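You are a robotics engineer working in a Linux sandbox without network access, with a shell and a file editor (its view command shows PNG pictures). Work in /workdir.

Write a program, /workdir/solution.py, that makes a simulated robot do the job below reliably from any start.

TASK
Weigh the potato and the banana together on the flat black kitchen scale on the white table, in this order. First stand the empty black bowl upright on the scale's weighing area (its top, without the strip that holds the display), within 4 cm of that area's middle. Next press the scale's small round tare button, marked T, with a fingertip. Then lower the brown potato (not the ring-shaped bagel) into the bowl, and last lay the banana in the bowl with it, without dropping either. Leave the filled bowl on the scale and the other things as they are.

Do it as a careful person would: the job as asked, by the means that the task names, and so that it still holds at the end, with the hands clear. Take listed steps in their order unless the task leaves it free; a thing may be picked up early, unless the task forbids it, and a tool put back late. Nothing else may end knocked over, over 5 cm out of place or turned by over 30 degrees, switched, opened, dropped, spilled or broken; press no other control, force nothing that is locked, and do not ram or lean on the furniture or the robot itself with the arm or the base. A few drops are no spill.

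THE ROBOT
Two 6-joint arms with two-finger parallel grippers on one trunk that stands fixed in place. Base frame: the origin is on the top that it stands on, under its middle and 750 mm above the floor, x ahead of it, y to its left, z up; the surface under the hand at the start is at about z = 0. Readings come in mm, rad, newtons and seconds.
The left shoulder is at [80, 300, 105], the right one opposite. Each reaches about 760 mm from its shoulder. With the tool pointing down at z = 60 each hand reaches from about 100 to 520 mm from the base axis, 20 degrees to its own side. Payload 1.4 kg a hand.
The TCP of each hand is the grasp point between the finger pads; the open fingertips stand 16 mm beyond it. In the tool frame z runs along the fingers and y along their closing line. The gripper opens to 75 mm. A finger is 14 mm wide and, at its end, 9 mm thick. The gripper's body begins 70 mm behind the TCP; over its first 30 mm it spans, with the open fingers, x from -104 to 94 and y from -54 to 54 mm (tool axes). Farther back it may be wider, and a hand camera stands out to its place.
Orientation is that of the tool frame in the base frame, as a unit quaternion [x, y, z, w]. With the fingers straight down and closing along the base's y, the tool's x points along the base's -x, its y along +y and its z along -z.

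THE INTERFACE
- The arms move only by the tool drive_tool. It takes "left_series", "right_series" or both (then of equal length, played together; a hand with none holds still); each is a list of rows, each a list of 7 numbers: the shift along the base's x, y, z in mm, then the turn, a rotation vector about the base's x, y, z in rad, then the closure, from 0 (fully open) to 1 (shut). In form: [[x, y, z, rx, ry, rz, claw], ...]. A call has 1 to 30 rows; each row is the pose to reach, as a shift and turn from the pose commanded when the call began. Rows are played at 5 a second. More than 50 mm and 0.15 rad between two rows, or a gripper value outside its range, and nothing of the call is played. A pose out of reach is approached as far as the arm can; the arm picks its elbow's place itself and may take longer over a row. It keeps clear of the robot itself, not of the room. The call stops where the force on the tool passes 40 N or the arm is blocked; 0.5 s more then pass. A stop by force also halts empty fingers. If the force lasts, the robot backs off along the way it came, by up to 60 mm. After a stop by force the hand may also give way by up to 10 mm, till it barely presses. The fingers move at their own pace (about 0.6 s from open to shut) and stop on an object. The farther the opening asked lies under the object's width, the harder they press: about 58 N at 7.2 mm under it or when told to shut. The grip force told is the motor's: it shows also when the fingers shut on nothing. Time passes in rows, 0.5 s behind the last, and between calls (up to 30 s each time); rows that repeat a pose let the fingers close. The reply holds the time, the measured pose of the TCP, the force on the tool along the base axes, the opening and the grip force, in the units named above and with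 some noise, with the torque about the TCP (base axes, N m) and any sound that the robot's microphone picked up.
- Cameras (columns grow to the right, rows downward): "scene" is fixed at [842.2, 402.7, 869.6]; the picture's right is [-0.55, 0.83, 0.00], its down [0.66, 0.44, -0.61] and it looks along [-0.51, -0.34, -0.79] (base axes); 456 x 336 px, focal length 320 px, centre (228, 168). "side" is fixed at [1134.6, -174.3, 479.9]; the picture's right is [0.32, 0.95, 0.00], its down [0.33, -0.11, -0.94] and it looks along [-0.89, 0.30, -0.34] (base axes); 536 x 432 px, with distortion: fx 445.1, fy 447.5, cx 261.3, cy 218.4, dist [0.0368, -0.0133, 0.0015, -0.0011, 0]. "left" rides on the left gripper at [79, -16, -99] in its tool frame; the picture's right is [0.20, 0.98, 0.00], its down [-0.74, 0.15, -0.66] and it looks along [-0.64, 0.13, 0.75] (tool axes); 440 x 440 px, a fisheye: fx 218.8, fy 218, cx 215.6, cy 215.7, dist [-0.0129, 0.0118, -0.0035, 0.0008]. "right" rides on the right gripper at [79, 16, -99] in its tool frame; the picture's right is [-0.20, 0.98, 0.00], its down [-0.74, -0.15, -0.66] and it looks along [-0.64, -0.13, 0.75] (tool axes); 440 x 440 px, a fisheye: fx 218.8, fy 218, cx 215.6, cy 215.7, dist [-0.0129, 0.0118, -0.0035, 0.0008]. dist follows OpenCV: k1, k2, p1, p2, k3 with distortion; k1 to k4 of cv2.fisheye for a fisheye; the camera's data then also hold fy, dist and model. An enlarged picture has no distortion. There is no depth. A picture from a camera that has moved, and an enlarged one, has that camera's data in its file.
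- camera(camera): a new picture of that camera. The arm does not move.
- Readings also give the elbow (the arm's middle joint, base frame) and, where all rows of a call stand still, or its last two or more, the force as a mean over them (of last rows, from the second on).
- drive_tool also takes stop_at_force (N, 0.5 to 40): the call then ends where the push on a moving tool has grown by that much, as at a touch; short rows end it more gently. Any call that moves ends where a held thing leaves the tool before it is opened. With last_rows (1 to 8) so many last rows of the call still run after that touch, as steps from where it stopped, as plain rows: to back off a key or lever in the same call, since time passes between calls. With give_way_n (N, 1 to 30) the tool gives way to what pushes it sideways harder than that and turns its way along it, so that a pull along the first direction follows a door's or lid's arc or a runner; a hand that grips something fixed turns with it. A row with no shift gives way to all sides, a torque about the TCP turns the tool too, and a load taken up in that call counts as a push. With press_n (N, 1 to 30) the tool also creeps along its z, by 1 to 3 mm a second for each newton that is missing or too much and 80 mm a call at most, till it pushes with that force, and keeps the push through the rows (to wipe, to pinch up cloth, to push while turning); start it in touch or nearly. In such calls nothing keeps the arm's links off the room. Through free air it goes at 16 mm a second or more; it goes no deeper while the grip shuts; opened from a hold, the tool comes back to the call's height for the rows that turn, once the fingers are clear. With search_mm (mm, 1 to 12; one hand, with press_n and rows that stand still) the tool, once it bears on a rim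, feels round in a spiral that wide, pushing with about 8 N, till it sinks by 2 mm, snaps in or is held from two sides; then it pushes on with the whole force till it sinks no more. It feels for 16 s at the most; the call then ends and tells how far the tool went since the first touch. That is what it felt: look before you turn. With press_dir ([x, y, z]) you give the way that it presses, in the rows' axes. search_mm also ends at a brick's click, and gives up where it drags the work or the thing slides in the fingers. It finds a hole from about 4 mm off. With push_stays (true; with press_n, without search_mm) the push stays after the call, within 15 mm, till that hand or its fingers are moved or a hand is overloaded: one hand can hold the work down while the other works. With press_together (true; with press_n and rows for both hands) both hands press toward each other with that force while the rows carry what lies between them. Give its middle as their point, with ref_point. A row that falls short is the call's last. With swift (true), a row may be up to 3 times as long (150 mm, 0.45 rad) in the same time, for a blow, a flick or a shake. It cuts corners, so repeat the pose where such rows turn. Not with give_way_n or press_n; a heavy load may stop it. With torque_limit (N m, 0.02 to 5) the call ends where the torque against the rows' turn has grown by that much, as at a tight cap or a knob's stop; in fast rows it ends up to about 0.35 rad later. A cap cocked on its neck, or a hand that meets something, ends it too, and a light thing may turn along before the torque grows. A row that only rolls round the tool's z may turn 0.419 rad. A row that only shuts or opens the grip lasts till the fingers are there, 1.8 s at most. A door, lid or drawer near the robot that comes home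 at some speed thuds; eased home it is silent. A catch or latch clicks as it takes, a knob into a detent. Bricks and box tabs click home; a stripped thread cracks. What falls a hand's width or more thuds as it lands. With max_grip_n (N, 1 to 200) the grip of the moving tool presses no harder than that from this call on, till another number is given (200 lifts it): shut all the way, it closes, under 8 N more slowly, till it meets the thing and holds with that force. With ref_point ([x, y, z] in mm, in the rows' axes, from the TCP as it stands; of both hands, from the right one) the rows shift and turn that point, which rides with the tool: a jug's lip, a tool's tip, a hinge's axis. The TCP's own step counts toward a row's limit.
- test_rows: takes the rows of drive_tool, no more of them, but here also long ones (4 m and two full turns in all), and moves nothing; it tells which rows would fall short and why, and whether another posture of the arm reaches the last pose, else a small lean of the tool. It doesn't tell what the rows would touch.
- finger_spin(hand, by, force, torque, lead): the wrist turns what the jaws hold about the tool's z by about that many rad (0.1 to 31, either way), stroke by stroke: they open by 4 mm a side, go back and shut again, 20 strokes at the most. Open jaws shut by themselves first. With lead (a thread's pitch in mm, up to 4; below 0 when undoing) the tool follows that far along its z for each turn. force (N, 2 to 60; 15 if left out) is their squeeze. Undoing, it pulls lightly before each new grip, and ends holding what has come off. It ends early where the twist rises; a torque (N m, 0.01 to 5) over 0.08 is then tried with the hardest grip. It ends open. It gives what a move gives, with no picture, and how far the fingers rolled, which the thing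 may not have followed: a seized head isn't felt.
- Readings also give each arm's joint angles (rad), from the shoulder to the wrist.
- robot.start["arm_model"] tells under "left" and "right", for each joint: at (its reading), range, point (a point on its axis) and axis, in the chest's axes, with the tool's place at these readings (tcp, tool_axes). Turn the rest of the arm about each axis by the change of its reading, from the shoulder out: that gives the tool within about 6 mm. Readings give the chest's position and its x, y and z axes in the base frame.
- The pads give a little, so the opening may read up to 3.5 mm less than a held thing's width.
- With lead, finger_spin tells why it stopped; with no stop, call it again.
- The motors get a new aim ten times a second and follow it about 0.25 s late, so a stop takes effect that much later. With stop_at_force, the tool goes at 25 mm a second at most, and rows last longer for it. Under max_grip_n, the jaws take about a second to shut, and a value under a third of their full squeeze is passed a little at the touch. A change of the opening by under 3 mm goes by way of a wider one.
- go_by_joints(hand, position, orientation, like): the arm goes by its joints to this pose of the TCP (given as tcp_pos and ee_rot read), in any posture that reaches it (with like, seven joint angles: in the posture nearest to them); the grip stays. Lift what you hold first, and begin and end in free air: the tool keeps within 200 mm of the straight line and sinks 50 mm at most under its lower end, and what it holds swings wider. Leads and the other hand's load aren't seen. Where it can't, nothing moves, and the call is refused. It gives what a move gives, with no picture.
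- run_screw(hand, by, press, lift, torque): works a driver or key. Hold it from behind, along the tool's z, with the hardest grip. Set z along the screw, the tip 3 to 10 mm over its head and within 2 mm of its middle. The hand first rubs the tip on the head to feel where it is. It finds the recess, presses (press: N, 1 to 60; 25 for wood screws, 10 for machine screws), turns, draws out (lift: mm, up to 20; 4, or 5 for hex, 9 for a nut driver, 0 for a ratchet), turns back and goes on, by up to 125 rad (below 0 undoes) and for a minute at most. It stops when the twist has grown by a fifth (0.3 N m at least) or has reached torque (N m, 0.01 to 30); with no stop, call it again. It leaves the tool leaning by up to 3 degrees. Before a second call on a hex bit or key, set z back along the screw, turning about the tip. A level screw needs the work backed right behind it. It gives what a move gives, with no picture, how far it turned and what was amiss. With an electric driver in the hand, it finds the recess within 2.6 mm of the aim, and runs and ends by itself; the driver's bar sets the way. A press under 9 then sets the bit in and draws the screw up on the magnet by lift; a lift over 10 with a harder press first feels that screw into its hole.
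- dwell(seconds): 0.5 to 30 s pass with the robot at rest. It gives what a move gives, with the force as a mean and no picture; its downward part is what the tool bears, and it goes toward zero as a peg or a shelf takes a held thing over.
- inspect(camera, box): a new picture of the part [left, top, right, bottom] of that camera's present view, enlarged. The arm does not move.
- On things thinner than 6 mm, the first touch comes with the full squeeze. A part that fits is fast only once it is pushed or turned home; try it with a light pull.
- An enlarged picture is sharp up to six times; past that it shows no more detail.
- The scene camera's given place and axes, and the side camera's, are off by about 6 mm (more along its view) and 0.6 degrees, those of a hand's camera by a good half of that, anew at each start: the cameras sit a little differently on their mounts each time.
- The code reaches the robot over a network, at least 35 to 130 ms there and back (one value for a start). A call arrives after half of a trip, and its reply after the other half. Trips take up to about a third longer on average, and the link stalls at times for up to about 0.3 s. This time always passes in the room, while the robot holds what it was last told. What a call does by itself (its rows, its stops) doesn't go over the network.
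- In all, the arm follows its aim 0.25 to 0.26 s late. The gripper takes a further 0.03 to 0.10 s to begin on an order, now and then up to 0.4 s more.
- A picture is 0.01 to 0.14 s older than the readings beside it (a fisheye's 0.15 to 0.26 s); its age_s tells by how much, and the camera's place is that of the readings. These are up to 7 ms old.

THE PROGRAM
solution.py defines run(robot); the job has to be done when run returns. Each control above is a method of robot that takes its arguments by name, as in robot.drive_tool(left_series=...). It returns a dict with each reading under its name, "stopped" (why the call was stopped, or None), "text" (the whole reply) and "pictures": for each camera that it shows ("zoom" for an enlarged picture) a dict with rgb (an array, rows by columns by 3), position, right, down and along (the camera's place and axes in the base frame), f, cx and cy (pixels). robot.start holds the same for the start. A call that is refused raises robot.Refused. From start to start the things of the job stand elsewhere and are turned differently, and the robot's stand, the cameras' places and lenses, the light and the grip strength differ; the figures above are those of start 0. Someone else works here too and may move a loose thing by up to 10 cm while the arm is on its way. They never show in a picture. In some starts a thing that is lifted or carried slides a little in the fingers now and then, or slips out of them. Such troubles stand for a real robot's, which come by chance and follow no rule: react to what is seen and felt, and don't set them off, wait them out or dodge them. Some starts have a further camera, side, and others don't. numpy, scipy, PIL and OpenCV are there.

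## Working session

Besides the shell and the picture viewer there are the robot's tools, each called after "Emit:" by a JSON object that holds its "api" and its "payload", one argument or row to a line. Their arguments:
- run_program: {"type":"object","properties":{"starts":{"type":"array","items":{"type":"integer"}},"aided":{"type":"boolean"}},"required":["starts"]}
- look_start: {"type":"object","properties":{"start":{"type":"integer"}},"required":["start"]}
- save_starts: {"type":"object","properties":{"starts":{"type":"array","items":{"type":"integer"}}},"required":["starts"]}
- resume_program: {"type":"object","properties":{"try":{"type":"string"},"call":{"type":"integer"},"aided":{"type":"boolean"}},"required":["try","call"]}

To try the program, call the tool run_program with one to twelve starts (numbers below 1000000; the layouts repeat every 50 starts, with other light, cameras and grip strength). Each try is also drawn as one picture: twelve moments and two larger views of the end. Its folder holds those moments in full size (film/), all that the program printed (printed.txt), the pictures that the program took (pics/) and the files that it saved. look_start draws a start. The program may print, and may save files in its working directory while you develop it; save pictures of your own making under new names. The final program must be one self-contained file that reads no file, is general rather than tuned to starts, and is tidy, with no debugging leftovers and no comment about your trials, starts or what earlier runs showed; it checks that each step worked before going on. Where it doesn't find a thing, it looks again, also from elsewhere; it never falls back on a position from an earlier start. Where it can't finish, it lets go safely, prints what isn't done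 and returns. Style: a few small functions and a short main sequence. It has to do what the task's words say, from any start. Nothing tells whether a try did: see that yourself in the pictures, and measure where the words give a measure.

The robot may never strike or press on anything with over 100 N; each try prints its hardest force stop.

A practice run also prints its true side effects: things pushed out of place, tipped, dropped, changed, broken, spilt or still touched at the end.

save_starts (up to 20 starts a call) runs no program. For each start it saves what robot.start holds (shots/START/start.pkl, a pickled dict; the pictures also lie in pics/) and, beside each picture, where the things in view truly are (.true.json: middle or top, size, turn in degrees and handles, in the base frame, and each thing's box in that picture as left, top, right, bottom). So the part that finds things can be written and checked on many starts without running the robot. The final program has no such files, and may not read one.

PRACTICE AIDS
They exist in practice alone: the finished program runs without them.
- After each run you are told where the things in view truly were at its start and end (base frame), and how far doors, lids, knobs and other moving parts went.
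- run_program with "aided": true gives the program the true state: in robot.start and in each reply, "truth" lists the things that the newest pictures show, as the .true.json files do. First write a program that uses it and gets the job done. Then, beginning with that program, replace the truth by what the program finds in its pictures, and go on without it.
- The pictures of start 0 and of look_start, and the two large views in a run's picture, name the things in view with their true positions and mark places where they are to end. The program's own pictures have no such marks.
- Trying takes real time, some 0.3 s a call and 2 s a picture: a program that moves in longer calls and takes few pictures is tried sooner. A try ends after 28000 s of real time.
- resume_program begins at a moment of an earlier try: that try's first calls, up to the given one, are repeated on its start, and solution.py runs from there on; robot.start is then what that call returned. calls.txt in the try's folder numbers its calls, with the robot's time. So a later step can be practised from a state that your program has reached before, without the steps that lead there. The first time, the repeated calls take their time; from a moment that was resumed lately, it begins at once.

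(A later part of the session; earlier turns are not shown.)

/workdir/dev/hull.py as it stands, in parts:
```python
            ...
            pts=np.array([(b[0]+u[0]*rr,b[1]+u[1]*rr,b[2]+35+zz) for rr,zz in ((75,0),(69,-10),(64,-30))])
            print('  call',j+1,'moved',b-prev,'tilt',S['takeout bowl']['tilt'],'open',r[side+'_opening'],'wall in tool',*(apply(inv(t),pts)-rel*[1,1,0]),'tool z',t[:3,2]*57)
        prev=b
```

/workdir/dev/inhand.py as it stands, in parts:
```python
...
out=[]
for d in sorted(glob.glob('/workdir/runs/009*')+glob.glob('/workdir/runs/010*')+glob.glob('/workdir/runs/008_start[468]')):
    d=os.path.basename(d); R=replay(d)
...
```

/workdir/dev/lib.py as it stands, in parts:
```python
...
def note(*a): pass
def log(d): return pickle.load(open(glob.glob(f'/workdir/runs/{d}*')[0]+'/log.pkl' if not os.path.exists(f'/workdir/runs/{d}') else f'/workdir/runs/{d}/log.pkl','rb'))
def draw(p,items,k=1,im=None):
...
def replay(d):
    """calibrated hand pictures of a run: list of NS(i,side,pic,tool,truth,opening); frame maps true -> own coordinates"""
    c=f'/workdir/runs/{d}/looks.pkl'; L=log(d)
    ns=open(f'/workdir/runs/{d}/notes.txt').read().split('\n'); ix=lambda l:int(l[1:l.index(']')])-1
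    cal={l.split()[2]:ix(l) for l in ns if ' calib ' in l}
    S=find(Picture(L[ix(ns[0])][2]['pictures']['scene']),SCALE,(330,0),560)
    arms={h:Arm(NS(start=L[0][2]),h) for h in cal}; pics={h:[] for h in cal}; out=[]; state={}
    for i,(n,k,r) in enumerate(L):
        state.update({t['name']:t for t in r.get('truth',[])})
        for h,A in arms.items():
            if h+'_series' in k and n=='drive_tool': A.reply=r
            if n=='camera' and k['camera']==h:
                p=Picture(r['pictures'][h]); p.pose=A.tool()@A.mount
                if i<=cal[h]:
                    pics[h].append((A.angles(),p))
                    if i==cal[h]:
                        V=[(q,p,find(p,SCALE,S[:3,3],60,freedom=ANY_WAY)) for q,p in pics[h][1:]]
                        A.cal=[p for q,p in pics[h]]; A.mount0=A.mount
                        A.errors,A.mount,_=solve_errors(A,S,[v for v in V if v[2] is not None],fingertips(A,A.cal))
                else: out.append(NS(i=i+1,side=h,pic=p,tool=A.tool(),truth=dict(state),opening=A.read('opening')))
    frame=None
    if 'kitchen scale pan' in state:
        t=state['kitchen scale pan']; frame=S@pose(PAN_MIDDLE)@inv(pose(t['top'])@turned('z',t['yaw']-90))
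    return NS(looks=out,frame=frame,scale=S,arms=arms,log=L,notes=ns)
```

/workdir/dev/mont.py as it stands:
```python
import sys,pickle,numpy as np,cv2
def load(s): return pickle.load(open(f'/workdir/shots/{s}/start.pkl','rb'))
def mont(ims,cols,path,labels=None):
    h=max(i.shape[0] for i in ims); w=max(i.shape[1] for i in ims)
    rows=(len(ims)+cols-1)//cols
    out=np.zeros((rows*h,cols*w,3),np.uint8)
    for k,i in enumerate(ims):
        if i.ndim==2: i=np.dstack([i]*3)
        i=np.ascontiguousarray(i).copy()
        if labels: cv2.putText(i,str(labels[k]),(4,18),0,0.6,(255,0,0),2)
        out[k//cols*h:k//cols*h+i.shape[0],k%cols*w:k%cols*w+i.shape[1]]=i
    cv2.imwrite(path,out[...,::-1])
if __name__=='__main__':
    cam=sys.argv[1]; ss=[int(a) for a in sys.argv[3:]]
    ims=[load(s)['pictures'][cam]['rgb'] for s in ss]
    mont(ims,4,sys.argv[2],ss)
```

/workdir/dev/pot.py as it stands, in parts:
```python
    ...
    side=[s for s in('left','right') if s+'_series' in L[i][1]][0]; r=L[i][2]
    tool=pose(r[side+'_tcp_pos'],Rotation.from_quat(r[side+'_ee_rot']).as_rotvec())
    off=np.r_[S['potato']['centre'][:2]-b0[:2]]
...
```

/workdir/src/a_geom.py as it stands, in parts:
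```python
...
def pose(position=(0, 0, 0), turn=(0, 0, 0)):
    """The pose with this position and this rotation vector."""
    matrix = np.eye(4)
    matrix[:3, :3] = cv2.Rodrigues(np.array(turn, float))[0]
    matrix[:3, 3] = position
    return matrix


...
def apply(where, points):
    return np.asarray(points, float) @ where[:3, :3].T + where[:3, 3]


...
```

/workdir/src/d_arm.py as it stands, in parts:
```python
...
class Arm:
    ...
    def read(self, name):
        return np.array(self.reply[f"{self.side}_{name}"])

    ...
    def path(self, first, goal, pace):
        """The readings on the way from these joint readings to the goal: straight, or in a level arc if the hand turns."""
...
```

Emit:
{"api": "run_program", "payload": {
  "starts": [5,6,7,9,12,13,15,16,19,20],
  "aided": true
}}

```text
start 5: the program ran to its end; ended at 242 s after 133 calls; force stops 0; side effects: none; picture: runs/011_start5/film.png
truly, at the start (base frame, mm): takeout bowl middle [336.0, 330.0, 35.0], turned 36.0 degrees; kitchen scale pan top [412.0, 30.0, 18.0], turned 90.0 degrees; kitchen scale tare button middle [516.0, 85.0, 19.0], slid to -0.0 (shut 0.0, open 2.0); potato middle [296.0, -249.0, 24.0], turned -117.0 degrees; banana middle [205.0, 108.0, 16.0]; wide usb plug middle [404.0, -338.0, 3.0], turned 40.0 degrees; cross screwdriver middle [340.0, -510.0, 15.0], turned -172.0 degrees; raisin bagel middle [240.0, -93.0, 19.0]; kitchen scale middle [430.0, 30.0, 9.0], turned 90.0 degrees; chilli middle [241.0, 22.0, 9.0], turned 180.0 degrees; long usb cable middle [112.0, -420.0, 2.0]; carrot middle [360.0, 650.0, 16.0], turned -105.0 degrees; apple middle [230.0, 590.0, 33.0], turned -150.0 degrees; laptop power button middle [280.0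, -629.0, 9.0], slid to -0.0 (shut 0.0, open 2.0); onion middle [120.0, 550.0, 39.0], turned -170.0 degrees; tape wad middle [5.0, -408.0, 4.0], turned 150.0 degrees
truly, at the end (base frame, mm): takeout bowl middle [417.0, 25.0, 53.0], turned 33.0 degrees; kitchen scale pan top [412.0, 30.0, 18.0], turned 90.0 degrees; kitchen scale tare button middle [516.0, 85.0, 19.0], slid to -0.0 (shut 0.0, open 2.0); potato middle [424.0, 13.0, 46.0], turned -123.0 degrees; banana middle [420.0, 59.0, 61.0]; cross screwdriver middle [340.0, -510.0, 15.0], turned -172.0 degrees; apple middle [230.0, 590.0, 33.0], turned -150.0 degrees; long usb cable middle [112.0, -420.0, 2.0]; wide usb plug middle [404.0, -338.0, 3.0], turned 40.0 degrees; onion middle [120.0, 550.0, 39.0], turned -170.0 degrees; laptop power button middle [280.0, -629.0, 9.0], slid to -0.0 (shut 0.0, open 2.0); carrot middle [360.0, 650.0, 16.0], turned -105.0 degrees; tape wad middle [5.0, -408.0, 4.0], turned 150.0 degrees; pencil middle [114.0, -670.0, 4.0], turned 156.0 degrees; paper cup middle [-20.0, 530.0, 56.0], turned 180.0 degrees; laptop lid middle [212.0, -795.0, 121.0], turned to 108.1 degrees (shut 0.0, open 125.0)
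truly, parts that move: kitchen scale tare button slides from 0 (shut) to 2 (open) mm: -0 at the start, -0 to 2 on the way, -0 at the end; laptop power button slides from 0 (shut) to 2 (open) mm: -0 at the start, -0 to -0 on the way, -0 at the end; laptop lid turns from 0 (shut) to 125 (open) degrees: 108.1 at the start, 108.1 to 108.1 on the way, 108.1 at the end; clamp jaw slides from -27 (shut) to 30 (open) mm: -0.8 at the start, -0.8 to -0.8 on the way, -0.8 at the end
Done: the potato and the banana are in the tared bowl on the scale.

start 6: the program ran to its end; ended at 249 s after 145 calls; force stops 0; side effects: none; picture: runs/011_start6/film.png
truly, at the start (base frame, mm): takeout bowl middle [390.0, -253.0, 35.0], turned 112.0 degrees; kitchen scale pan top [238.0, 20.0, 18.0], turned -90.0 degrees; kitchen scale tare button middle [134.0, -35.0, 19.0], slid to -0.0 (shut 0.0, open 2.0); potato middle [405.0, 239.0, 24.0], turned -168.0 degrees; banana middle [445.0, -58.0, 16.0]; raisin bagel middle [410.0, 143.0, 19.0]; wide usb plug middle [246.0, 388.0, 3.0], turned -140.0 degrees; long usb cable middle [538.0, 470.0, 2.0]; onion middle [530.0, -500.0, 39.0], turned 10.0 degrees; apple middle [420.0, -540.0, 33.0], turned 30.0 degrees; chilli middle [409.0, 28.0, 9.0], turned 0.0 degrees; cross screwdriver middle [310.0, 560.0, 15.0], turned 8.0 degrees; carrot middle [290.0, -600.0, 16.0], turned 75.0 degrees; kitchen scale middle [220.0, 20.0, 9.0], turned -90.0 degrees; slim usb plug middle [736.0, 400.0, 3.0], turned -98.0 degrees; laptop power button middle [370.0, 679.0, 9.0], slid to -0.0 (shut 0.0, open 2.0)
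truly, at the end (base frame, mm): takeout bowl middle [243.0, 32.0, 53.0], turned 117.0 degrees; kitchen scale pan top [238.0, 20.0, 18.0], turned -90.0 degrees; kitchen scale tare button middle [134.0, -35.0, 19.0], slid to -0.0 (shut 0.0, open 2.0); potato middle [244.0, 48.0, 46.0], turned 164.0 degrees; banana middle [216.0, 16.0, 60.0]; wide usb plug middle [246.0, 388.0, 3.0], turned -140.0 degrees; cross screwdriver middle [310.0, 560.0, 15.0], turned 8.0 degrees; carrot middle [290.0, -600.0, 16.0], turned 75.0 degrees; apple middle [420.0, -540.0, 33.0], turned 30.0 degrees; onion middle [530.0, -500.0, 39.0], turned 10.0 degrees; long usb cable middle [538.0, 470.0, 2.0]; masking tape middle [260.0, -760.0, 13.0], turned 0.0 degrees; raisin bagel middle [410.0, 143.0, 19.0]; hex key middle [390.0, -770.0, 3.0], turned 85.0 degrees; pencil middle [536.0, 720.0, 4.0], turned -24.0 degrees; laptop middle [293.0, 845.0, 8.0], turned -90.0 degrees
truly, parts that move: kitchen scale tare button slides from 0 (shut) to 2 (open) mm: -0 at the start, -0 to 2 on the way, -0 at the end; laptop power button slides from 0 (shut) to 2 (open) mm: -0 at the start, -0 to -0 on the way, -0 at the end; laptop lid turns from 0 (shut) to 125 (open) degrees: 108.1 at the start, 108.1 to 108.1 on the way, 108.1 at the end
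Done: the potato and the banana are in the tared bowl on the scale.

start 7: the program ran to its end; ended at 273 s after 145 calls; force stops 0; side effects: none; picture: runs/011_start7/film.png
truly, at the start (base frame, mm): takeout bowl middle [396.0, 321.0, 35.0], turned -23.0 degrees; kitchen scale pan top [362.0, 80.0, 18.0], turned 90.0 degrees; kitchen scale tare button middle [466.0, 135.0, 19.0], slid to -0.0 (shut 0.0, open 2.0); potato middle [259.0, -195.0, 24.0], turned 108.0 degrees; banana middle [155.0, 158.0, 16.0]; wide usb plug middle [354.0, -288.0, 3.0], turned 40.0 degrees; cross screwdriver middle [290.0, -460.0, 15.0], turned -172.0 degrees; kitchen scale middle [380.0, 80.0, 9.0], turned 90.0 degrees; chilli middle [191.0, 72.0, 9.0], turned 180.0 degrees; raisin bagel middle [190.0, -43.0, 19.0]; laptop power button middle [230.0, -579.0, 9.0], slid to -0.0 (shut 0.0, open 2.0); long usb cable middle [62.0, -370.0, 2.0]; carrot middle [310.0, 700.0, 16.0], turned -105.0 degrees; apple middle [180.0, 640.0, 33.0], turned -150.0 degrees
truly, at the end (base frame, mm): takeout bowl middle [356.0, 60.0, 53.0], turned -26.0 degrees; kitchen scale pan top [362.0, 80.0, 18.0], turned 90.0 degrees; kitchen scale tare button middle [466.0, 135.0, 19.0], slid to -0.0 (shut 0.0, open 2.0); potato middle [373.0, 68.0, 46.0], turned -47.0 degrees; banana middle [328.0, 73.0, 60.0]; cross screwdriver middle [290.0, -460.0, 15.0], turned -172.0 degrees; laptop power button middle [230.0, -579.0, 9.0], slid to -0.0 (shut 0.0, open 2.0); wide usb plug middle [354.0, -288.0, 3.0], turned 40.0 degrees; apple middle [180.0, 640.0, 33.0], turned -150.0 degrees; long usb cable middle [62.0, -370.0, 2.0]; carrot middle [310.0, 700.0, 16.0], turned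 -105.0 degrees; onion middle [70.0, 600.0, 39.0], turned -170.0 degrees; pencil middle [64.0, -620.0, 4.0], turned 156.0 degrees; laptop lid middle [162.0, -745.0, 121.0], turned to 108.1 degrees (shut 0.0, open 125.0); laptop middle [307.0, -745.0, 8.0], turned 90.0 degrees; tape wad middle [-45.0, -358.0, 4.0], turned 150.0 degrees
truly, parts that move: kitchen scale tare button slides from 0 (shut) to 2 (open) mm: -0 at the start, -0 to 2 on the way, -0 at the end; laptop power button slides from 0 (shut) to 2 (open) mm: -0 at the start, -0 to -0 on the way, -0 at the end; laptop lid turns from 0 (shut) to 125 (open) degrees: 108.1 at the start, 108.1 to 108.1 on the way, 108.1 at the end
Done: the potato and the banana are in the tared bowl on the scale.

start 9: the program ran to its end; ended at 259 s after 135 calls; force stops 0; side effects: none; picture: runs/011_start9/film.png
truly, at the start (base frame, mm): takeout bowl middle [391.0, -161.0, 35.0], turned 64.0 degrees; kitchen scale pan top [238.0, 120.0, 18.0], turned -90.0 degrees; kitchen scale tare button middle [134.0, 65.0, 19.0], slid to -0.0 (shut 0.0, open 2.0); potato middle [231.0, 371.0, 24.0], turned 9.0 degrees; banana middle [445.0, 42.0, 16.0]; raisin bagel middle [410.0, 243.0, 19.0]; apple middle [420.0, -440.0, 33.0], turned 30.0 degrees; onion middle [530.0, -400.0, 39.0], turned 10.0 degrees; chilli middle [409.0, 128.0, 9.0], turned 0.0 degrees; carrot middle [290.0, -500.0, 16.0], turned 75.0 degrees; wide usb plug middle [246.0, 488.0, 3.0], turned -140.0 degrees; kitchen scale middle [220.0, 120.0, 9.0], turned -90.0 degrees; paper cup middle [670.0, -380.0, 56.0], turned 0.0 degrees; long usb cable middle [538.0, 570.0, 2.0]; dinner plate middle [600.0, -600.0, 13.0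], turned 0.0 degrees; hex key middle [390.0, -670.0, 3.0], turned 85.0 degrees
truly, at the end (base frame, mm): takeout bowl middle [245.0, 133.0, 53.0], turned 65.0 degrees; kitchen scale pan top [238.0, 120.0, 18.0], turned -90.0 degrees; kitchen scale tare button middle [134.0, 65.0, 19.0], slid to -0.0 (shut 0.0, open 2.0); potato middle [232.0, 138.0, 46.0], turned -91.0 degrees; banana middle [260.0, 103.0, 62.0]; carrot middle [290.0, -500.0, 16.0], turned 75.0 degrees; wide usb plug middle [246.0, 488.0, 3.0], turned -140.0 degrees; apple middle [420.0, -440.0, 33.0], turned 30.0 degrees; cross screwdriver middle [310.0, 660.0, 15.0], turned 8.0 degrees; masking tape middle [260.0, -660.0, 13.0], turned 0.0 degrees; onion middle [530.0, -400.0, 39.0], turned 10.0 degrees; raisin bagel middle [410.0, 243.0, 19.0]; hex key middle [390.0, -670.0, 3.0], turned 85.0 degrees; long usb cable middle [538.0, 570.0, 2.0]; kitchen scale middle [220.0, 120.0, 9.0], turned -90.0 degrees; chilli middle [409.0, 128.0, 9.0], turned 0.0 degrees
truly, parts that move: kitchen scale tare button slides from 0 (shut) to 2 (open) mm: -0 at the start, -0 to 1.9 on the way, -0 at the end; laptop power button slides from 0 (shut) to 2 (open) mm: -0 at the start, -0 to -0 on the way, -0 at the end
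Done: the potato and the banana are in the tared bowl on the scale.

start 12: the program ran to its end; ended at 251 s after 132 calls; force stops 0; side effects: none; picture: runs/011_start12/film.png
truly, at the start (base frame, mm): takeout bowl middle [426.0, 396.0, 35.0], turned 142.0 degrees; kitchen scale pan top [412.0, 30.0, 18.0], turned 90.0 degrees; kitchen scale tare button middle [516.0, 85.0, 19.0], slid to -0.0 (shut 0.0, open 2.0); potato middle [266.0, -287.0, 24.0], turned -72.0 degrees; banana middle [205.0, 108.0, 16.0]; wide usb plug middle [404.0, -338.0, 3.0], turned 40.0 degrees; cross screwdriver middle [340.0, -510.0, 15.0], turned -172.0 degrees; raisin bagel middle [240.0, -93.0, 19.0]; kitchen scale middle [430.0, 30.0, 9.0], turned 90.0 degrees; long usb cable middle [112.0, -420.0, 2.0]; chilli middle [241.0, 22.0, 9.0], turned 180.0 degrees; carrot middle [360.0, 650.0, 16.0], turned -105.0 degrees; apple middle [230.0, 590.0, 33.0], turned -150.0 degrees; laptop power button middle [280.0, -629.0, 9.0], slid to -0.0 (shut 0.0, open 2.0); onion middle [120.0, 550.0, 39.0], turned -170.0 degrees; tape wad middle [5.0, -408.0, 4.0], turned 150.0 degrees
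truly, at the end (base frame, mm): takeout bowl middle [418.0, 28.0, 53.0], turned 138.0 degrees; kitchen scale pan top [412.0, 30.0, 18.0], turned 90.0 degrees; kitchen scale tare button middle [516.0, 85.0, 19.0], slid to -0.0 (shut 0.0, open 2.0); potato middle [429.0, 17.0, 46.0], turned 74.0 degrees; banana middle [420.0, 64.0, 63.0]; cross screwdriver middle [340.0, -510.0, 15.0], turned -172.0 degrees; apple middle [230.0, 590.0, 33.0], turned -150.0 degrees; long usb cable middle [112.0, -420.0, 2.0]; onion middle [120.0, 550.0, 39.0], turned -170.0 degrees; laptop power button middle [280.0, -629.0, 9.0], slid to -0.0 (shut 0.0, open 2.0); wide usb plug middle [404.0, -338.0, 3.0], turned 40.0 degrees; carrot middle [360.0, 650.0, 16.0], turned -105.0 degrees; tape wad middle [5.0, -408.0, 4.0], turned 150.0 degrees; pencil middle [114.0, -670.0, 4.0], turned 156.0 degrees; paper cup middle [-20.0, 530.0, 56.0], turned 180.0 degrees; laptop lid middle [212.0, -795.0, 121.0], turned to 108.1 degrees (shut 0.0, open 125.0)
truly, parts that move: kitchen scale tare button slides from 0 (shut) to 2 (open) mm: -0 at the start, -0 to 2 on the way, -0 at the end; laptop power button slides from 0 (shut) to 2 (open) mm: -0 at the start, -0 to -0 on the way, -0 at the end; laptop lid turns from 0 (shut) to 125 (open) degrees: 108.1 at the start, 108.1 to 108.1 on the way, 108.1 at the end; clamp jaw slides from -27 (shut) to 30 (open) mm: -0.8 at the start, -0.8 to -0.8 on the way, -0.8 at the end
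Done: the potato and the banana are in the tared bowl on the scale.

start 13: the program ran to its end; ended at 245 s after 135 calls; force stops 0; side effects: none; picture: runs/011_start13/film.png
truly, at the start (base frame, mm): takeout bowl middle [355.0, 311.0, 35.0], turned 128.0 degrees; kitchen scale pan top [412.0, 30.0, 18.0], turned 90.0 degrees; kitchen scale tare button middle [516.0, 85.0, 19.0], slid to -0.0 (shut 0.0, open 2.0); potato middle [310.0, -296.0, 24.0], turned -38.0 degrees; banana middle [205.0, 108.0, 16.0]; wide usb plug middle [404.0, -338.0, 3.0], turned 40.0 degrees; cross screwdriver middle [340.0, -510.0, 15.0], turned -172.0 degrees; raisin bagel middle [240.0, -93.0, 19.0]; kitchen scale middle [430.0, 30.0, 9.0], turned 90.0 degrees; chilli middle [241.0, 22.0, 9.0], turned 180.0 degrees; long usb cable middle [112.0, -420.0, 2.0]; carrot middle [360.0, 650.0, 16.0], turned -105.0 degrees; apple middle [230.0, 590.0, 33.0], turned -150.0 degrees; laptop power button middle [280.0, -629.0, 9.0], slid to -0.0 (shut 0.0, open 2.0); onion middle [120.0, 550.0, 39.0], turned -170.0 degrees; tape wad middle [5.0, -408.0, 4.0], turned 150.0 degrees
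truly, at the end (base frame, mm): takeout bowl middle [415.0, 16.0, 53.0], turned 117.0 degrees; kitchen scale pan top [412.0, 30.0, 18.0], turned 90.0 degrees; kitchen scale tare button middle [516.0, 85.0, 19.0], slid to -0.0 (shut 0.0, open 2.0); potato middle [428.0, 3.0, 46.0], turned 74.0 degrees; banana middle [421.0, 51.0, 62.0]; cross screwdriver middle [340.0, -510.0, 15.0], turned -172.0 degrees; apple middle [230.0, 590.0, 33.0], turned -150.0 degrees; wide usb plug middle [404.0, -338.0, 3.0], turned 40.0 degrees; long usb cable middle [112.0, -420.0, 2.0]; onion middle [120.0, 550.0, 39.0], turned -170.0 degrees; laptop power button middle [280.0, -629.0, 9.0], slid to -0.0 (shut 0.0, open 2.0); tape wad middle [5.0, -408.0, 4.0], turned 150.0 degrees; pencil middle [114.0, -670.0, 4.0], turned 156.0 degrees; paper cup middle [-20.0, 530.0, 56.0], turned 180.0 degrees; raisin bagel middle [240.0, -93.0, 19.0]; laptop lid middle [212.0, -795.0, 121.0], turned to 108.1 degrees (shut 0.0, open 125.0)
truly, parts that move: kitchen scale tare button slides from 0 (shut) to 2 (open) mm: -0 at the start, -0 to 2 on the way, -0 at the end; laptop power button slides from 0 (shut) to 2 (open) mm: -0 at the start, -0 to -0 on the way, -0 at the end; laptop lid turns from 0 (shut) to 125 (open) degrees: 108.1 at the start, 108.1 to 108.1 on the way, 108.1 at the end; clamp jaw slides from -27 (shut) to 30 (open) mm: -0.8 at the start, -0.8 to -0.8 on the way, -0.8 at the end
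Done: the potato and the banana are in the tared bowl on the scale.

start 15: the program ran to its end; ended at 256 s after 144 calls; force stops 0; side effects: none; picture: runs/011_start15/film.png
truly, at the start (base frame, mm): takeout bowl middle [381.0, 368.0, 35.0], turned -86.0 degrees; kitchen scale pan top [412.0, 30.0, 18.0], turned 90.0 degrees; kitchen scale tare button middle [516.0, 85.0, 19.0], slid to -0.0 (shut 0.0, open 2.0); potato middle [247.0, -196.0, 24.0], turned 143.0 degrees; banana middle [205.0, 108.0, 16.0]; wide usb plug middle [404.0, -338.0, 3.0], turned 40.0 degrees; cross screwdriver middle [340.0, -510.0, 15.0], turned -172.0 degrees; raisin bagel middle [240.0, -93.0, 19.0]; kitchen scale middle [430.0, 30.0, 9.0], turned 90.0 degrees; chilli middle [241.0, 22.0, 9.0], turned 180.0 degrees; long usb cable middle [112.0, -420.0, 2.0]; carrot middle [360.0, 650.0, 16.0], turned -105.0 degrees; apple middle [230.0, 590.0, 33.0], turned -150.0 degrees; laptop power button middle [280.0, -629.0, 9.0], slid to -0.0 (shut 0.0, open 2.0); onion middle [120.0, 550.0, 39.0], turned -170.0 degrees; tape wad middle [5.0, -408.0, 4.0], turned 150.0 degrees
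truly, at the end (base frame, mm): takeout bowl middle [416.0, 41.0, 53.0], turned -92.0 degrees; kitchen scale pan top [412.0, 30.0, 18.0], turned 90.0 degrees; kitchen scale tare button middle [516.0, 85.0, 19.0], slid to -0.0 (shut 0.0, open 2.0); potato middle [425.0, 27.0, 46.0], turned -104.0 degrees; banana middle [425.0, 76.0, 63.0]; cross screwdriver middle [340.0, -510.0, 15.0], turned -172.0 degrees; apple middle [230.0, 590.0, 33.0], turned -150.0 degrees; long usb cable middle [112.0, -420.0, 2.0]; onion middle [120.0, 550.0, 39.0], turned -170.0 degrees; wide usb plug middle [404.0, -338.0, 3.0], turned 40.0 degrees; laptop power button middle [280.0, -629.0, 9.0], slid to -0.0 (shut 0.0, open 2.0); carrot middle [360.0, 650.0, 16.0], turned -105.0 degrees; tape wad middle [5.0, -408.0, 4.0], turned 150.0 degrees; pencil middle [114.0, -670.0, 4.0], turned 156.0 degrees; paper cup middle [-20.0, 530.0, 56.0], turned 180.0 degrees; laptop lid middle [212.0, -795.0, 121.0], turned to 108.1 degrees (shut 0.0, open 125.0)
truly, parts that move: kitchen scale tare button slides from 0 (shut) to 2 (open) mm: -0 at the start, -0 to 2 on the way, -0 at the end; laptop power button slides from 0 (shut) to 2 (open) mm: -0 at the start, -0 to -0 on the way, -0 at the end; laptop lid turns from 0 (shut) to 125 (open) degrees: 108.1 at the start, 108.1 to 108.1 on the way, 108.1 at the end
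Done: the potato and the banana are in the tared bowl on the scale.

start 16: the program ran to its end; ended at 255 s after 142 calls; force stops 0; side effects: none; picture: runs/011_start16/film.png
truly, at the start (base frame, mm): takeout bowl middle [399.0, 354.0, 35.0], turned 57.0 degrees; kitchen scale pan top [362.0, 80.0, 18.0], turned 90.0 degrees; kitchen scale tare button middle [466.0, 135.0, 19.0], slid to -0.0 (shut 0.0, open 2.0); potato middle [270.0, -229.0, 24.0], turned 111.0 degrees; banana middle [155.0, 158.0, 16.0]; wide usb plug middle [354.0, -288.0, 3.0], turned 40.0 degrees; cross screwdriver middle [290.0, -460.0, 15.0], turned -172.0 degrees; kitchen scale middle [380.0, 80.0, 9.0], turned 90.0 degrees; chilli middle [191.0, 72.0, 9.0], turned 180.0 degrees; raisin bagel middle [190.0, -43.0, 19.0]; laptop power button middle [230.0, -579.0, 9.0], slid to -0.0 (shut 0.0, open 2.0); long usb cable middle [62.0, -370.0, 2.0]; carrot middle [310.0, 700.0, 16.0], turned -105.0 degrees
truly, at the end (base frame, mm): takeout bowl middle [365.0, 71.0, 53.0], turned 55.0 degrees; kitchen scale pan top [362.0, 80.0, 18.0], turned 90.0 degrees; potato middle [357.0, 66.0, 46.0], turned 113.0 degrees; banana middle [396.0, 54.0, 62.0]; cross screwdriver middle [290.0, -460.0, 15.0], turned -172.0 degrees; laptop power button middle [230.0, -579.0, 9.0], slid to -0.0 (shut 0.0, open 2.0); wide usb plug middle [354.0, -288.0, 3.0], turned 40.0 degrees; long usb cable middle [62.0, -370.0, 2.0]; pencil middle [64.0, -620.0, 4.0], turned 156.0 degrees; laptop lid middle [162.0, -745.0, 121.0], turned to 108.1 degrees (shut 0.0, open 125.0); laptop middle [307.0, -745.0, 8.0], turned 90.0 degrees; tape wad middle [-45.0, -358.0, 4.0], turned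 150.0 degrees; paper cup middle [-70.0, 580.0, 56.0], turned 180.0 degrees; chilli middle [191.0, 72.0, 9.0], turned 180.0 degrees; kitchen scale middle [380.0, 80.0, 9.0], turned 90.0 degrees; raisin bagel middle [190.0, -43.0, 19.0]
truly, parts that move: kitchen scale tare button slides from 0 (shut) to 2 (open) mm: -0 at the start, -0 to 2 on the way, -0 at the end; laptop power button slides from 0 (shut) to 2 (open) mm: -0 at the start, -0 to -0 on the way, -0 at the end; laptop lid turns from 0 (shut) to 125 (open) degrees: 108.1 at the start, 108.1 to 108.1 on the way, 108.1 at the end; clamp jaw slides from -27 (shut) to 30 (open) mm: -0.8 at the start, -0.8 to -0.8 on the way, -0.8 at the end
Done: the potato and the banana are in the tared bowl on the scale.

start 19: the program ran to its end; ended at 234 s after 130 calls; force stops 0; side effects: none; picture: runs/011_start19/film.png
truly, at the start (base frame, mm): takeout bowl middle [248.0, 303.0, 35.0], turned 146.0 degrees; kitchen scale pan top [362.0, 30.0, 18.0], turned 90.0 degrees; kitchen scale tare button middle [466.0, 85.0, 19.0], slid to -0.0 (shut 0.0, open 2.0); potato middle [256.0, -199.0, 24.0], turned 116.0 degrees; banana middle [155.0, 108.0, 16.0]; wide usb plug middle [354.0, -338.0, 3.0], turned 40.0 degrees; cross screwdriver middle [290.0, -510.0, 15.0], turned -172.0 degrees; kitchen scale middle [380.0, 30.0, 9.0], turned 90.0 degrees; raisin bagel middle [190.0, -93.0, 19.0]; carrot middle [310.0, 650.0, 16.0], turned -105.0 degrees; chilli middle [191.0, 22.0, 9.0], turned 180.0 degrees; apple middle [180.0, 590.0, 33.0], turned -150.0 degrees; long usb cable middle [62.0, -420.0, 2.0]; onion middle [70.0, 550.0, 39.0], turned -170.0 degrees
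truly, at the end (base frame, mm): takeout bowl middle [373.0, 44.0, 53.0], turned 156.0 degrees; kitchen scale pan top [362.0, 30.0, 18.0], turned 90.0 degrees; kitchen scale tare button middle [466.0, 85.0, 19.0], slid to -0.0 (shut 0.0, open 2.0); potato middle [387.0, 33.0, 46.0], turned -103.0 degrees; banana middle [361.0, 75.0, 62.0]; cross screwdriver middle [290.0, -510.0, 15.0], turned -172.0 degrees; wide usb plug middle [354.0, -338.0, 3.0], turned 40.0 degrees; apple middle [180.0, 590.0, 33.0], turned -150.0 degrees; carrot middle [310.0, 650.0, 16.0], turned -105.0 degrees; onion middle [70.0, 550.0, 39.0], turned -170.0 degrees; long usb cable middle [62.0, -420.0, 2.0]; pencil middle [64.0, -670.0, 4.0], turned 156.0 degrees; tape wad middle [-45.0, -408.0, 4.0], turned 150.0 degrees; paper cup middle [-70.0, 530.0, 56.0], turned 180.0 degrees; raisin bagel middle [190.0, -93.0, 19.0]; laptop lid middle [162.0, -795.0, 121.0], turned to 108.1 degrees (shut 0.0, open 125.0)
truly, parts that move: kitchen scale tare button slides from 0 (shut) to 2 (open) mm: -0 at the start, -0 to 2 on the way, -0 at the end; laptop lid turns from 0 (shut) to 125 (open) degrees: 108.1 at the start, 108.1 to 108.1 on the way, 108.1 at the end; laptop power button slides from 0 (shut) to 2 (open) mm: -0 at the start, -0 to -0 on the way, -0 at the end
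Done: the potato and the banana are in the tared bowl on the scale.

start 20: the program ran to its end; ended at 247 s after 138 calls; force stops 0; side effects: none; picture: runs/011_start20/film.png
truly, at the start (base frame, mm): takeout bowl middle [299.0, 356.0, 35.0], turned -113.0 degrees; kitchen scale pan top [412.0, 30.0, 18.0], turned 90.0 degrees; kitchen scale tare button middle [516.0, 85.0, 19.0], slid to -0.0 (shut 0.0, open 2.0); potato middle [413.0, -238.0, 24.0], turned 99.0 degrees; banana middle [205.0, 108.0, 16.0]; wide usb plug middle [404.0, -338.0, 3.0], turned 40.0 degrees; cross screwdriver middle [340.0, -510.0, 15.0], turned -172.0 degrees; raisin bagel middle [240.0, -93.0, 19.0]; kitchen scale middle [430.0, 30.0, 9.0], turned 90.0 degrees; chilli middle [241.0, 22.0, 9.0], turned 180.0 degrees; long usb cable middle [112.0, -420.0, 2.0]; carrot middle [360.0, 650.0, 16.0], turned -105.0 degrees; apple middle [230.0, 590.0, 33.0], turned -150.0 degrees; laptop power button middle [280.0, -629.0, 9.0], slid to -0.0 (shut 0.0, open 2.0); onion middle [120.0, 550.0, 39.0], turned -170.0 degrees; tape wad middle [5.0, -408.0, 4.0], turned 150.0 degrees
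truly, at the end (base frame, mm): takeout bowl middle [424.0, 31.0, 53.0], turned -112.0 degrees; kitchen scale pan top [412.0, 30.0, 18.0], turned 90.0 degrees; kitchen scale tare button middle [516.0, 85.0, 19.0], slid to -0.0 (shut 0.0, open 2.0); potato middle [433.0, 25.0, 46.0], turned -99.0 degrees; banana middle [415.0, 65.0, 62.0]; apple middle [230.0, 590.0, 33.0], turned -150.0 degrees; cross screwdriver middle [340.0, -510.0, 15.0], turned -172.0 degrees; long usb cable middle [112.0, -420.0, 2.0]; onion middle [120.0, 550.0, 39.0], turned -170.0 degrees; wide usb plug middle [404.0, -338.0, 3.0], turned 40.0 degrees; carrot middle [360.0, 650.0, 16.0], turned -105.0 degrees; tape wad middle [5.0, -408.0, 4.0], turned 150.0 degrees; paper cup middle [-20.0, 530.0, 56.0], turned 180.0 degrees; pencil middle [114.0, -670.0, 4.0], turned 156.0 degrees; raisin bagel middle [240.0, -93.0, 19.0]; laptop lid middle [212.0, -795.0, 121.0], turned to 108.1 degrees (shut 0.0, open 125.0)
truly, parts that move: kitchen scale tare button slides from 0 (shut) to 2 (open) mm: -0 at the start, -0 to 2 on the way, -0 at the end; laptop power button slides from 0 (shut) to 2 (open) mm: -0 at the start, -0 to -0 on the way, -0 at the end; laptop lid turns from 0 (shut) to 125 (open) degrees: 108.1 at the start, 108.1 to 108.1 on the way, 108.1 at the end
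Done: the potato and the banana are in the tared bowl on the scale.
```

```bash
cd /workdir/dev; python3 rep.py 011
```

```text
011_start5 bowl z55 t2 [ -1 -11] t0 pot z46 t0 [  3 -11] ban z77>65>61 t3 [ 5 -5]
    bowl [98, 94, 55, 22, 79, 43, 66] pot [99, 99, 89] ban [99, 99, 98] hand ['0.47', '0.54', '0.56', '0.56'] tips ['2/0.28', '2/0.40']
011_start6 bowl z56 t4 [7 8] t0 pot z47 t0 [7 8] ban z64>61>60 t1 [ 5 12]
    bowl [91, 90, 91, 69, 52, 72, 58, 68] pot [99, 91, 90] ban [99, 99, 89] hand ['0.60', '0.56', '0.45', '0.55'] tips ['2/0.29', '2/0.37']
       [34] seen [-46.2  17.7  -1. ] [-0.1 -0.3 -0. ]
       [72]    !! drive_tool stopped in row 7 (left hand): the force on the tool changed by as much as was asked; the commanded pose now lies on the row's line, as far along as 
011_start7 bowl z55 t3 [ -2 -10] t0 pot z47 t0 [ -2 -10] ban z73>63>60 t0 [ -6 -20]
    bowl [96, 81, 70, 18, 66, 53, 55] pot [88, 88, 85, 81] ban [99, 99, 97] hand ['0.57', '0.67', '0.73', '0.68'] tips ['2/0.30', '2/0.45']
011_start9 bowl z55 t3 [10 10] t0 pot z50 t0 [4 8] ban z77>63>62 t0 [ 7 13]
    bowl [91, 91, 36, 56, 56, 72, 26, 66] pot [99, 99, 90] ban [99, 99, 96] hand ['0.69', '0.73', '0.51', '0.48'] tips ['2/0.24', '2/0.40']
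       [69]    !! drive_tool stopped in row 6 (left hand): the force on the tool changed by as much as was asked; the commanded pose now lies on the row's line, as far along as 
011_start12 bowl z56 t3 [ 4 -6] t0 pot z47 t0 [ 6 -6] ban z73>65>63 t0 [ 6 -2]
    bowl [79, 90, 73, 48, 77, 33, 70] pot [99, 95, 99] ban [99, 99, 95] hand ['0.67', '0.65', '0.52', '0.53'] tips ['2/0.42', '2/0.44']
       [96]    !! drive_tool stopped in row 3 (right hand): the force on the tool changed by as much as was asked; the commanded pose now lies on the row's line, as far along as
011_start13 bowl z54 t1 [  2 -15] t0 pot z48 t0 [  3 -15] ban z76>66>62 t1 [  3 -14]
    bowl [88, 94, 56, 55, 76, 40, 49] pot [99, 90, 99] ban [99, 99, 99] hand ['0.71', '0.66', '0.55', '0.58'] tips ['2/0.48', '2/0.42']
011_start15 bowl z55 t2 [ 3 -4] t0 pot z46 t0 [ 7 -3] ban z75>65>63 t1 [ 4 11]
    bowl [87, 97, 92, 92, 69, 45, 80, 36, 66] pot [99, 98, 89] ban [99, 99, 97] hand ['0.62', '0.57', '0.56', '0.57'] tips ['2/0.33', '2/0.42']
       [36] seen [25.9 51.9  2.6] [ 0.8 -0.6 -0. ]
       [41] seen [ 8.8 16.8  2.2] [0.1 0.3 0. ]
       [109]    !! drive_tool stopped in row 6 (right hand): the force on the tool changed by as much as was asked; the commanded pose now lies on the row's line, as far along a
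011_start16 bowl z56 t4 [ 2 -6] t0 pot z47 t0 [ 2 -6] ban z72>65>62 t1 [ 3 -9]
    bowl [86, 93, 69, 16, 76, 43, 59] pot [99, 89, 99] ban [99, 99, 98] hand ['0.49', '0.68', '0.64', '0.62'] tips ['2/0.39', '2/0.37']
011_start19 bowl z54 t1 [ 1 -4] t0 pot z46 t0 [ 1 -3] ban z76>67>62 t0 [11 14]
    bowl [88, 77, 68, 52, 73, 33, 48] pot [99, 83, 89] ban [99, 99, 96] hand ['0.60', '0.58', '0.56', '0.54'] tips ['2/0.38', '2/0.38']
011_start20 bowl z54 t2 [ 6 -4] t0 pot z46 t0 [13 -1] ban z75>66>62 t0 [12  1]
    bowl [49, 94, 63, 19, 66, 40, 31, 76] pot [99, 94, 93] ban [99, 99, 95] hand ['0.64', '0.60', '0.58', '0.59'] tips ['2/0.32', '2/0.66']
```

View /workdir/runs/011_start9/film.png

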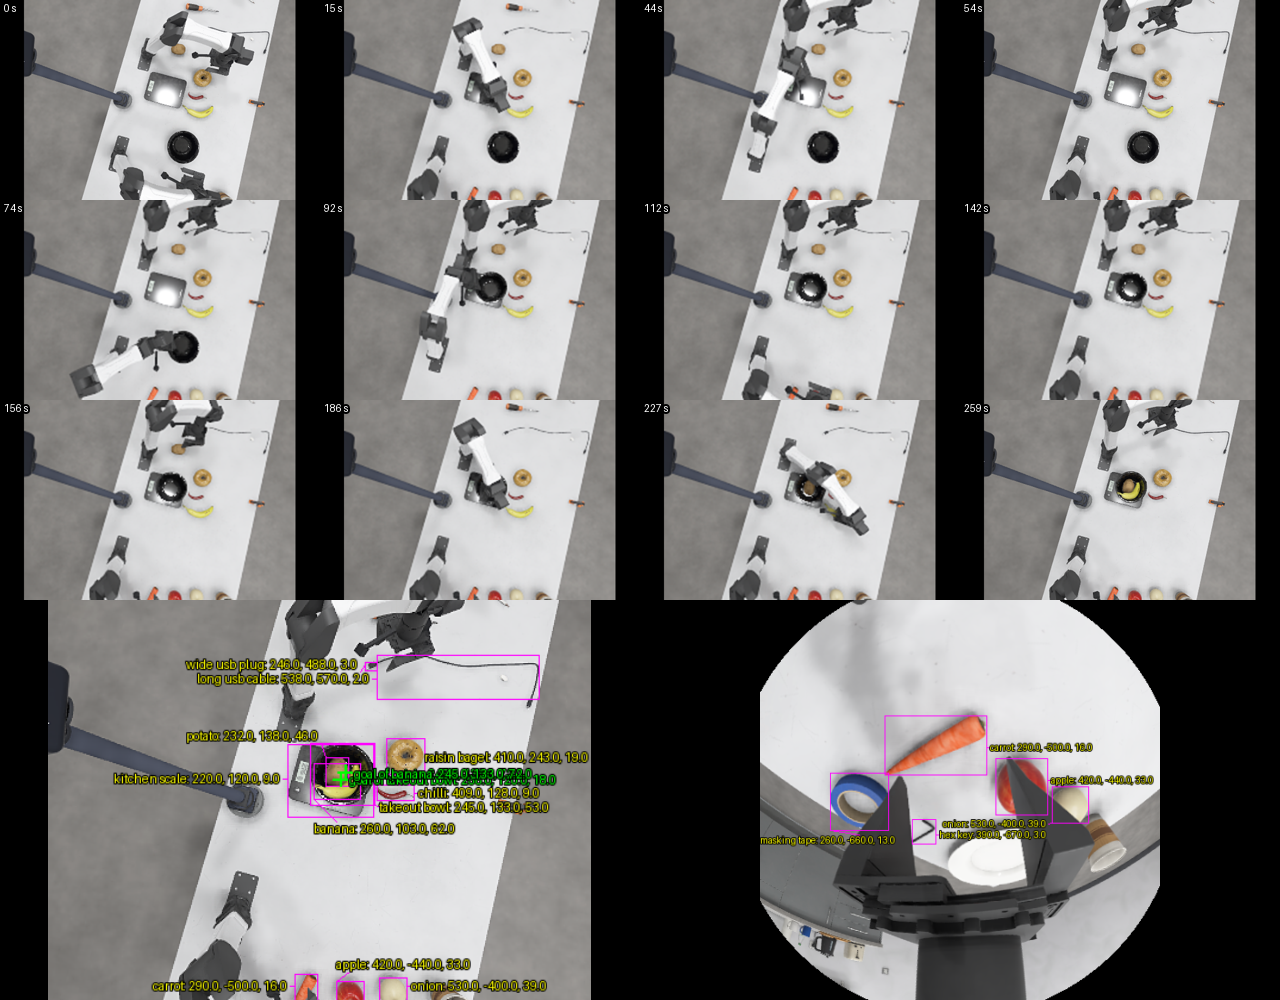

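```bash
cd /workdir/dev; grep -h "in hand" ../runs/011*/notes.txt | cut -c1-100; cat > x6.py <<'EOF'
from lib import *
for d in sorted(glob.glob('/workdir/runs/01[01]*'))+sorted(glob.glob('/workdir/runs/009*')):
    L=pickle.load(open(d+'/log.pkl','rb')); ns=open(d+'/notes.txt').read().split('\n')
    ix=lambda key:[int(l[1:l.index(']')])-1 for l in ns if key in l]
    g=ix('gripped'); p=ix('placed'); s=os.path.basename(d)
    for a,b,name in zip(g,p,('takeout bowl','potato','banana')):
        side=[k for k in L[a][1] if k.endswith('series')][0].split('_')[0]
        rel=[];op=[]
        for n,k,r in L[a:b+1]:
            t=[t for t in r.get('truth',[]) if t['name']==name]
            if t and side+'_tcp_pos' in r:
                T=pose(r[side+'_tcp_pos'],Rotation.from_quat(r[side+'_ee_rot']).as_rotvec())
                rel.append(apply(inv(T),t[0]['centre'])); op.append(r[side+'_opening'])
        rel=np.array(rel); j=np.abs(np.diff(rel,axis=0)).max(0) if len(rel)>1 else np.zeros(3)
        s+='  %s n%d jump%s op%.1f'%(name[:4],len(rel),j.round().astype(int),np.ptp(op) if op else -1)
    print(s)
EOF
python3 x6.py
```

```text
[88] in hand 0.67 [-2.4 -1.2  7.1] [-0. -0. -0.] 58.9
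[92] in hand 0.65 [ 0.6 -1.   0.3] [-0.  0. -0.] 58.9
[118] in hand 0.52 [-0.9 -0.1  1.7] [-0.1 -1.2 -0.4] 28.1
[121] in hand 0.53 [ 0.1 -0.1 -0.4] [ 0.1  0.6 -0.4] 27.5
[92] in hand 0.71 [-1.7 -0.4  7.3] [ 0. -0.  0.] 58.9
[96] in hand 0.66 [ 0.9 -0.7  0.2] [0. 0. 0.] 58.9
[121] in hand 0.55 [-1.2 -0.3  3.4] [-0.1 -2.7 -0.2] 28.3
[124] in hand 0.58 [ 2.3 -1.3 -0.8] [-0.  -0.2 -2.6] 27.1
[102] in hand 0.62 [-0.2  0.7  1.1] [ 0. -0.  0.] 59.5
[106] in hand 0.57 [ 0.4 -0.1  0.1] [ 0. -0.  0.] 59.5
[130] in hand 0.56 [-1.3 -0.5  3.2] [-0.1 -2.4  0.2] 28.2
[133] in hand 0.57 [ 2.  -0.5 -0.4] [-0.  -0.5 -1.8] 27.6
[94] in hand 0.49 [-0.9 -0.8 -0.8] [-0.  0.  0.] 59.2
[97] in hand 0.68 [-1.7 -1.6  9.2] [0. 0. 0.] 59.2
[124] in hand 0.64 [ 1.3 -1.4  3.2] [-0.1 -2.4 -1.6] 27.3
[129] in hand 0.62 [ 0.6 -0.7 -0.3] [-0.  -0.9 -1.8] 25.5
[84] in hand 0.60 [-1.5 -0.6  3.9] [-0.  0. -0.] 60.2
[88] in hand 0.58 [ 0.3 -0.2  0. ] [0. 0. 0.] 60.2
[114] in hand 0.56 [ 0.3 -2.5  1.4] [-0.1 -3.6  0.3] 28.5
[117] in hand 0.54 [ 0.5 -0.3 -0.5] [-0.   0.8 -0.4] 27.6
[91] in hand 0.64 [-1.  -1.   3.5] [-0.  0.  0.] 59.6
[96] in hand 0.60 [0.3 0.  0.2] [-0. -0. -0.] 59.6
[120] in hand 0.58 [-1.   0.5  4.1] [-0.1 -1.7  0.8] 28.5
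[123] in hand 0.59 [ 1.2 -0.3 -0.7] [-0.  -0.2 -1.4] 28.0
[88] in hand 0.47 [-1.7  0.2  4.2] [0. 0. 0.] 59.5
[91] in hand 0.54 [ 0.2 -0.   0.2] [ 0. -0.  0.] 59.5
[118] in hand 0.56 [ 0.  -0.6  3.3] [-0.1 -2.3  0.1] 28.0
[121] in hand 0.56 [ 2.5 -1.4 -0.8] [-0.   0.1 -2.7] 27.6
[99] in hand 0.60 [-3.6 -0.4  6.4] [-0.  0. -0.] 57.9
[102] in hand 0.56 [ 0.4 -0.4 -0.2] [-0.  0. -0.] 57.9
[130] in hand 0.45 [-0.7  0.4  2.5] [-0.   5.6  2.4] 22.4
[133] in hand 0.55 [ 0.9  0.5 -0.2] [-0.   0.4 -0.5] 19.7
[95] in hand 0.57 [-4.3 -2.6 10.5] [ 0. -0.  0.] 59.3
[100] in hand 0.67 [ 1.8  0.4 -2.1] [-0. -0. -0.] 59.3
[129] in hand 0.73 [-1.1 -0.9  1.2] [-1.7 -1.8 -3.8] 27.9
[133] in hand 0.68 [ 2.4 -0.2 -2.9] [-2.5 -0.6 -2.3] 27.1
[93] in hand 0.69 [-0.5  0.   1.2] [ 0.  0. -0.] 57.3
[97] in hand 0.73 [ 1.3 -0.2  0. ] [0. 0. 0.] 57.3
[121] in hand 0.51 [-2.2 -4.7  0.3] [0.  0.2 9.8] 31.1
[124] in hand 0.48 [ 0.9 -0.8  0.5] [0.  0.4 1.3] 30.9
010_start1  take n6 jump[ 1 17  2] op0.0  pota n9 jump[3 8 4] op0.0  bana n9 jump[8 3 4] op2.6
010_start11  take n8 jump[6 2 2] op0.0  pota n8 jump[1 3 3] op0.1  bana n9 jump[3 5 2] op2.1
010_start17  take n6 jump[2 9 1] op0.1  pota n9 jump[5 4 1] op0.0  bana n8 jump[2 4 2] op1.5
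010_start18  take n6 jump[ 3 29  6] op0.0  pota n6 jump[2 2 1] op0.0  bana n10 jump[3 8 5] op1.9
010_start28  take n8 jump[3 3 2] op0.0  pota n10 jump[1 1 1] op0.0  bana n10 jump[2 4 6] op1.8
010_start3  take n9 jump[1 2 2] op0.0  pota n8 jump[4 3 1] op0.0  bana n10 jump[2 5 2] op2.2
010_start8  take n10 jump[5 2 2] op0.0  pota n9 jump[4 7 1] op0.0  bana n10 jump[6 9 2] op2.1
010_start9  take n9 jump[2 2 4] op0.1  pota n8 jump[3 6 2] op0.0  bana n8 jump[2 2 3] op0.7
011_start12  take n7 jump[3 3 1] op0.3  pota n11 jump[6 4 2] op0.0  bana n8 jump[1 4 3] op2.0
011_start13  take n10 jump[5 5 1] op0.1  pota n9 jump[2 2 1] op0.0  bana n8 jump[2 4 3] op1.8
011_start15  take n10 jump[8 1 1] op0.1  pota n8 jump[1 2 2] op0.0  bana n8 jump[1 3 7] op1.5
011_start16  take n9 jump[2 2 1] op0.1  pota n10 jump[6 2 2] op0.0  bana n12 jump[2 1 3] op3.0
011_start19  take n7 jump[8 3 1] op0.0  pota n11 jump[4 4 2] op0.0  bana n10 jump[2 3 3] op1.9
011_start20  take n8 jump[14 16  2] op0.0  pota n9 jump[9 3 2] op0.0  bana n10 jump[2 7 3] op1.6
011_start5  take n8 jump[14  9  2] op0.1  pota n10 jump[2 2 2] op0.0  bana n9 jump[5 8 4] op0.9
011_start6  take n6 jump[1 2 4] op0.0  pota n8 jump[1 2 2] op0.0  bana n9 jump[3 1 3] op5.4
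011_start7  take n6 jump[6 2 1] op0.0  pota n11 jump[2 2 1] op0.0  bana n10 jump[3 2 4] op2.5
011_start9  take n7 jump[3 3 4] op0.0  pota n9 jump[2 6 2] op0.0  bana n8 jump[1 4 2] op0.8
009_start1  take n8 jump[ 2 17  3] op0.0  pota n10 jump[ 4 12  4] op0.0  bana n10 jump[10  1  5] op1.3
009_start10  take n8 jump[5 6 5] op0.0  pota n7 jump[1 3 1] op0.0  bana n9 jump[15  3  4] op2.0
009_start14  take n8 jump[ 5 26  6] op0.1  pota n8 jump[2 2 2] op0.0  bana n11 jump[16  9  3] op1.5
009_start2  take n8 jump[ 1 10  3] op0.1  pota n7 jump[1 1 1] op0.0  bana n9 jump[8 4 5] op1.6
009_start3  take n7 jump[1 1 1] op0.0  pota n9 jump[1 5 1] op0.0  bana n9 jump[1 4 2] op2.0
009_start9  take n10 jump[4 3 4] op0.1  pota n10 jump[1 1 1] op0.0  bana n7 jump[2 2 5] op1.6
```

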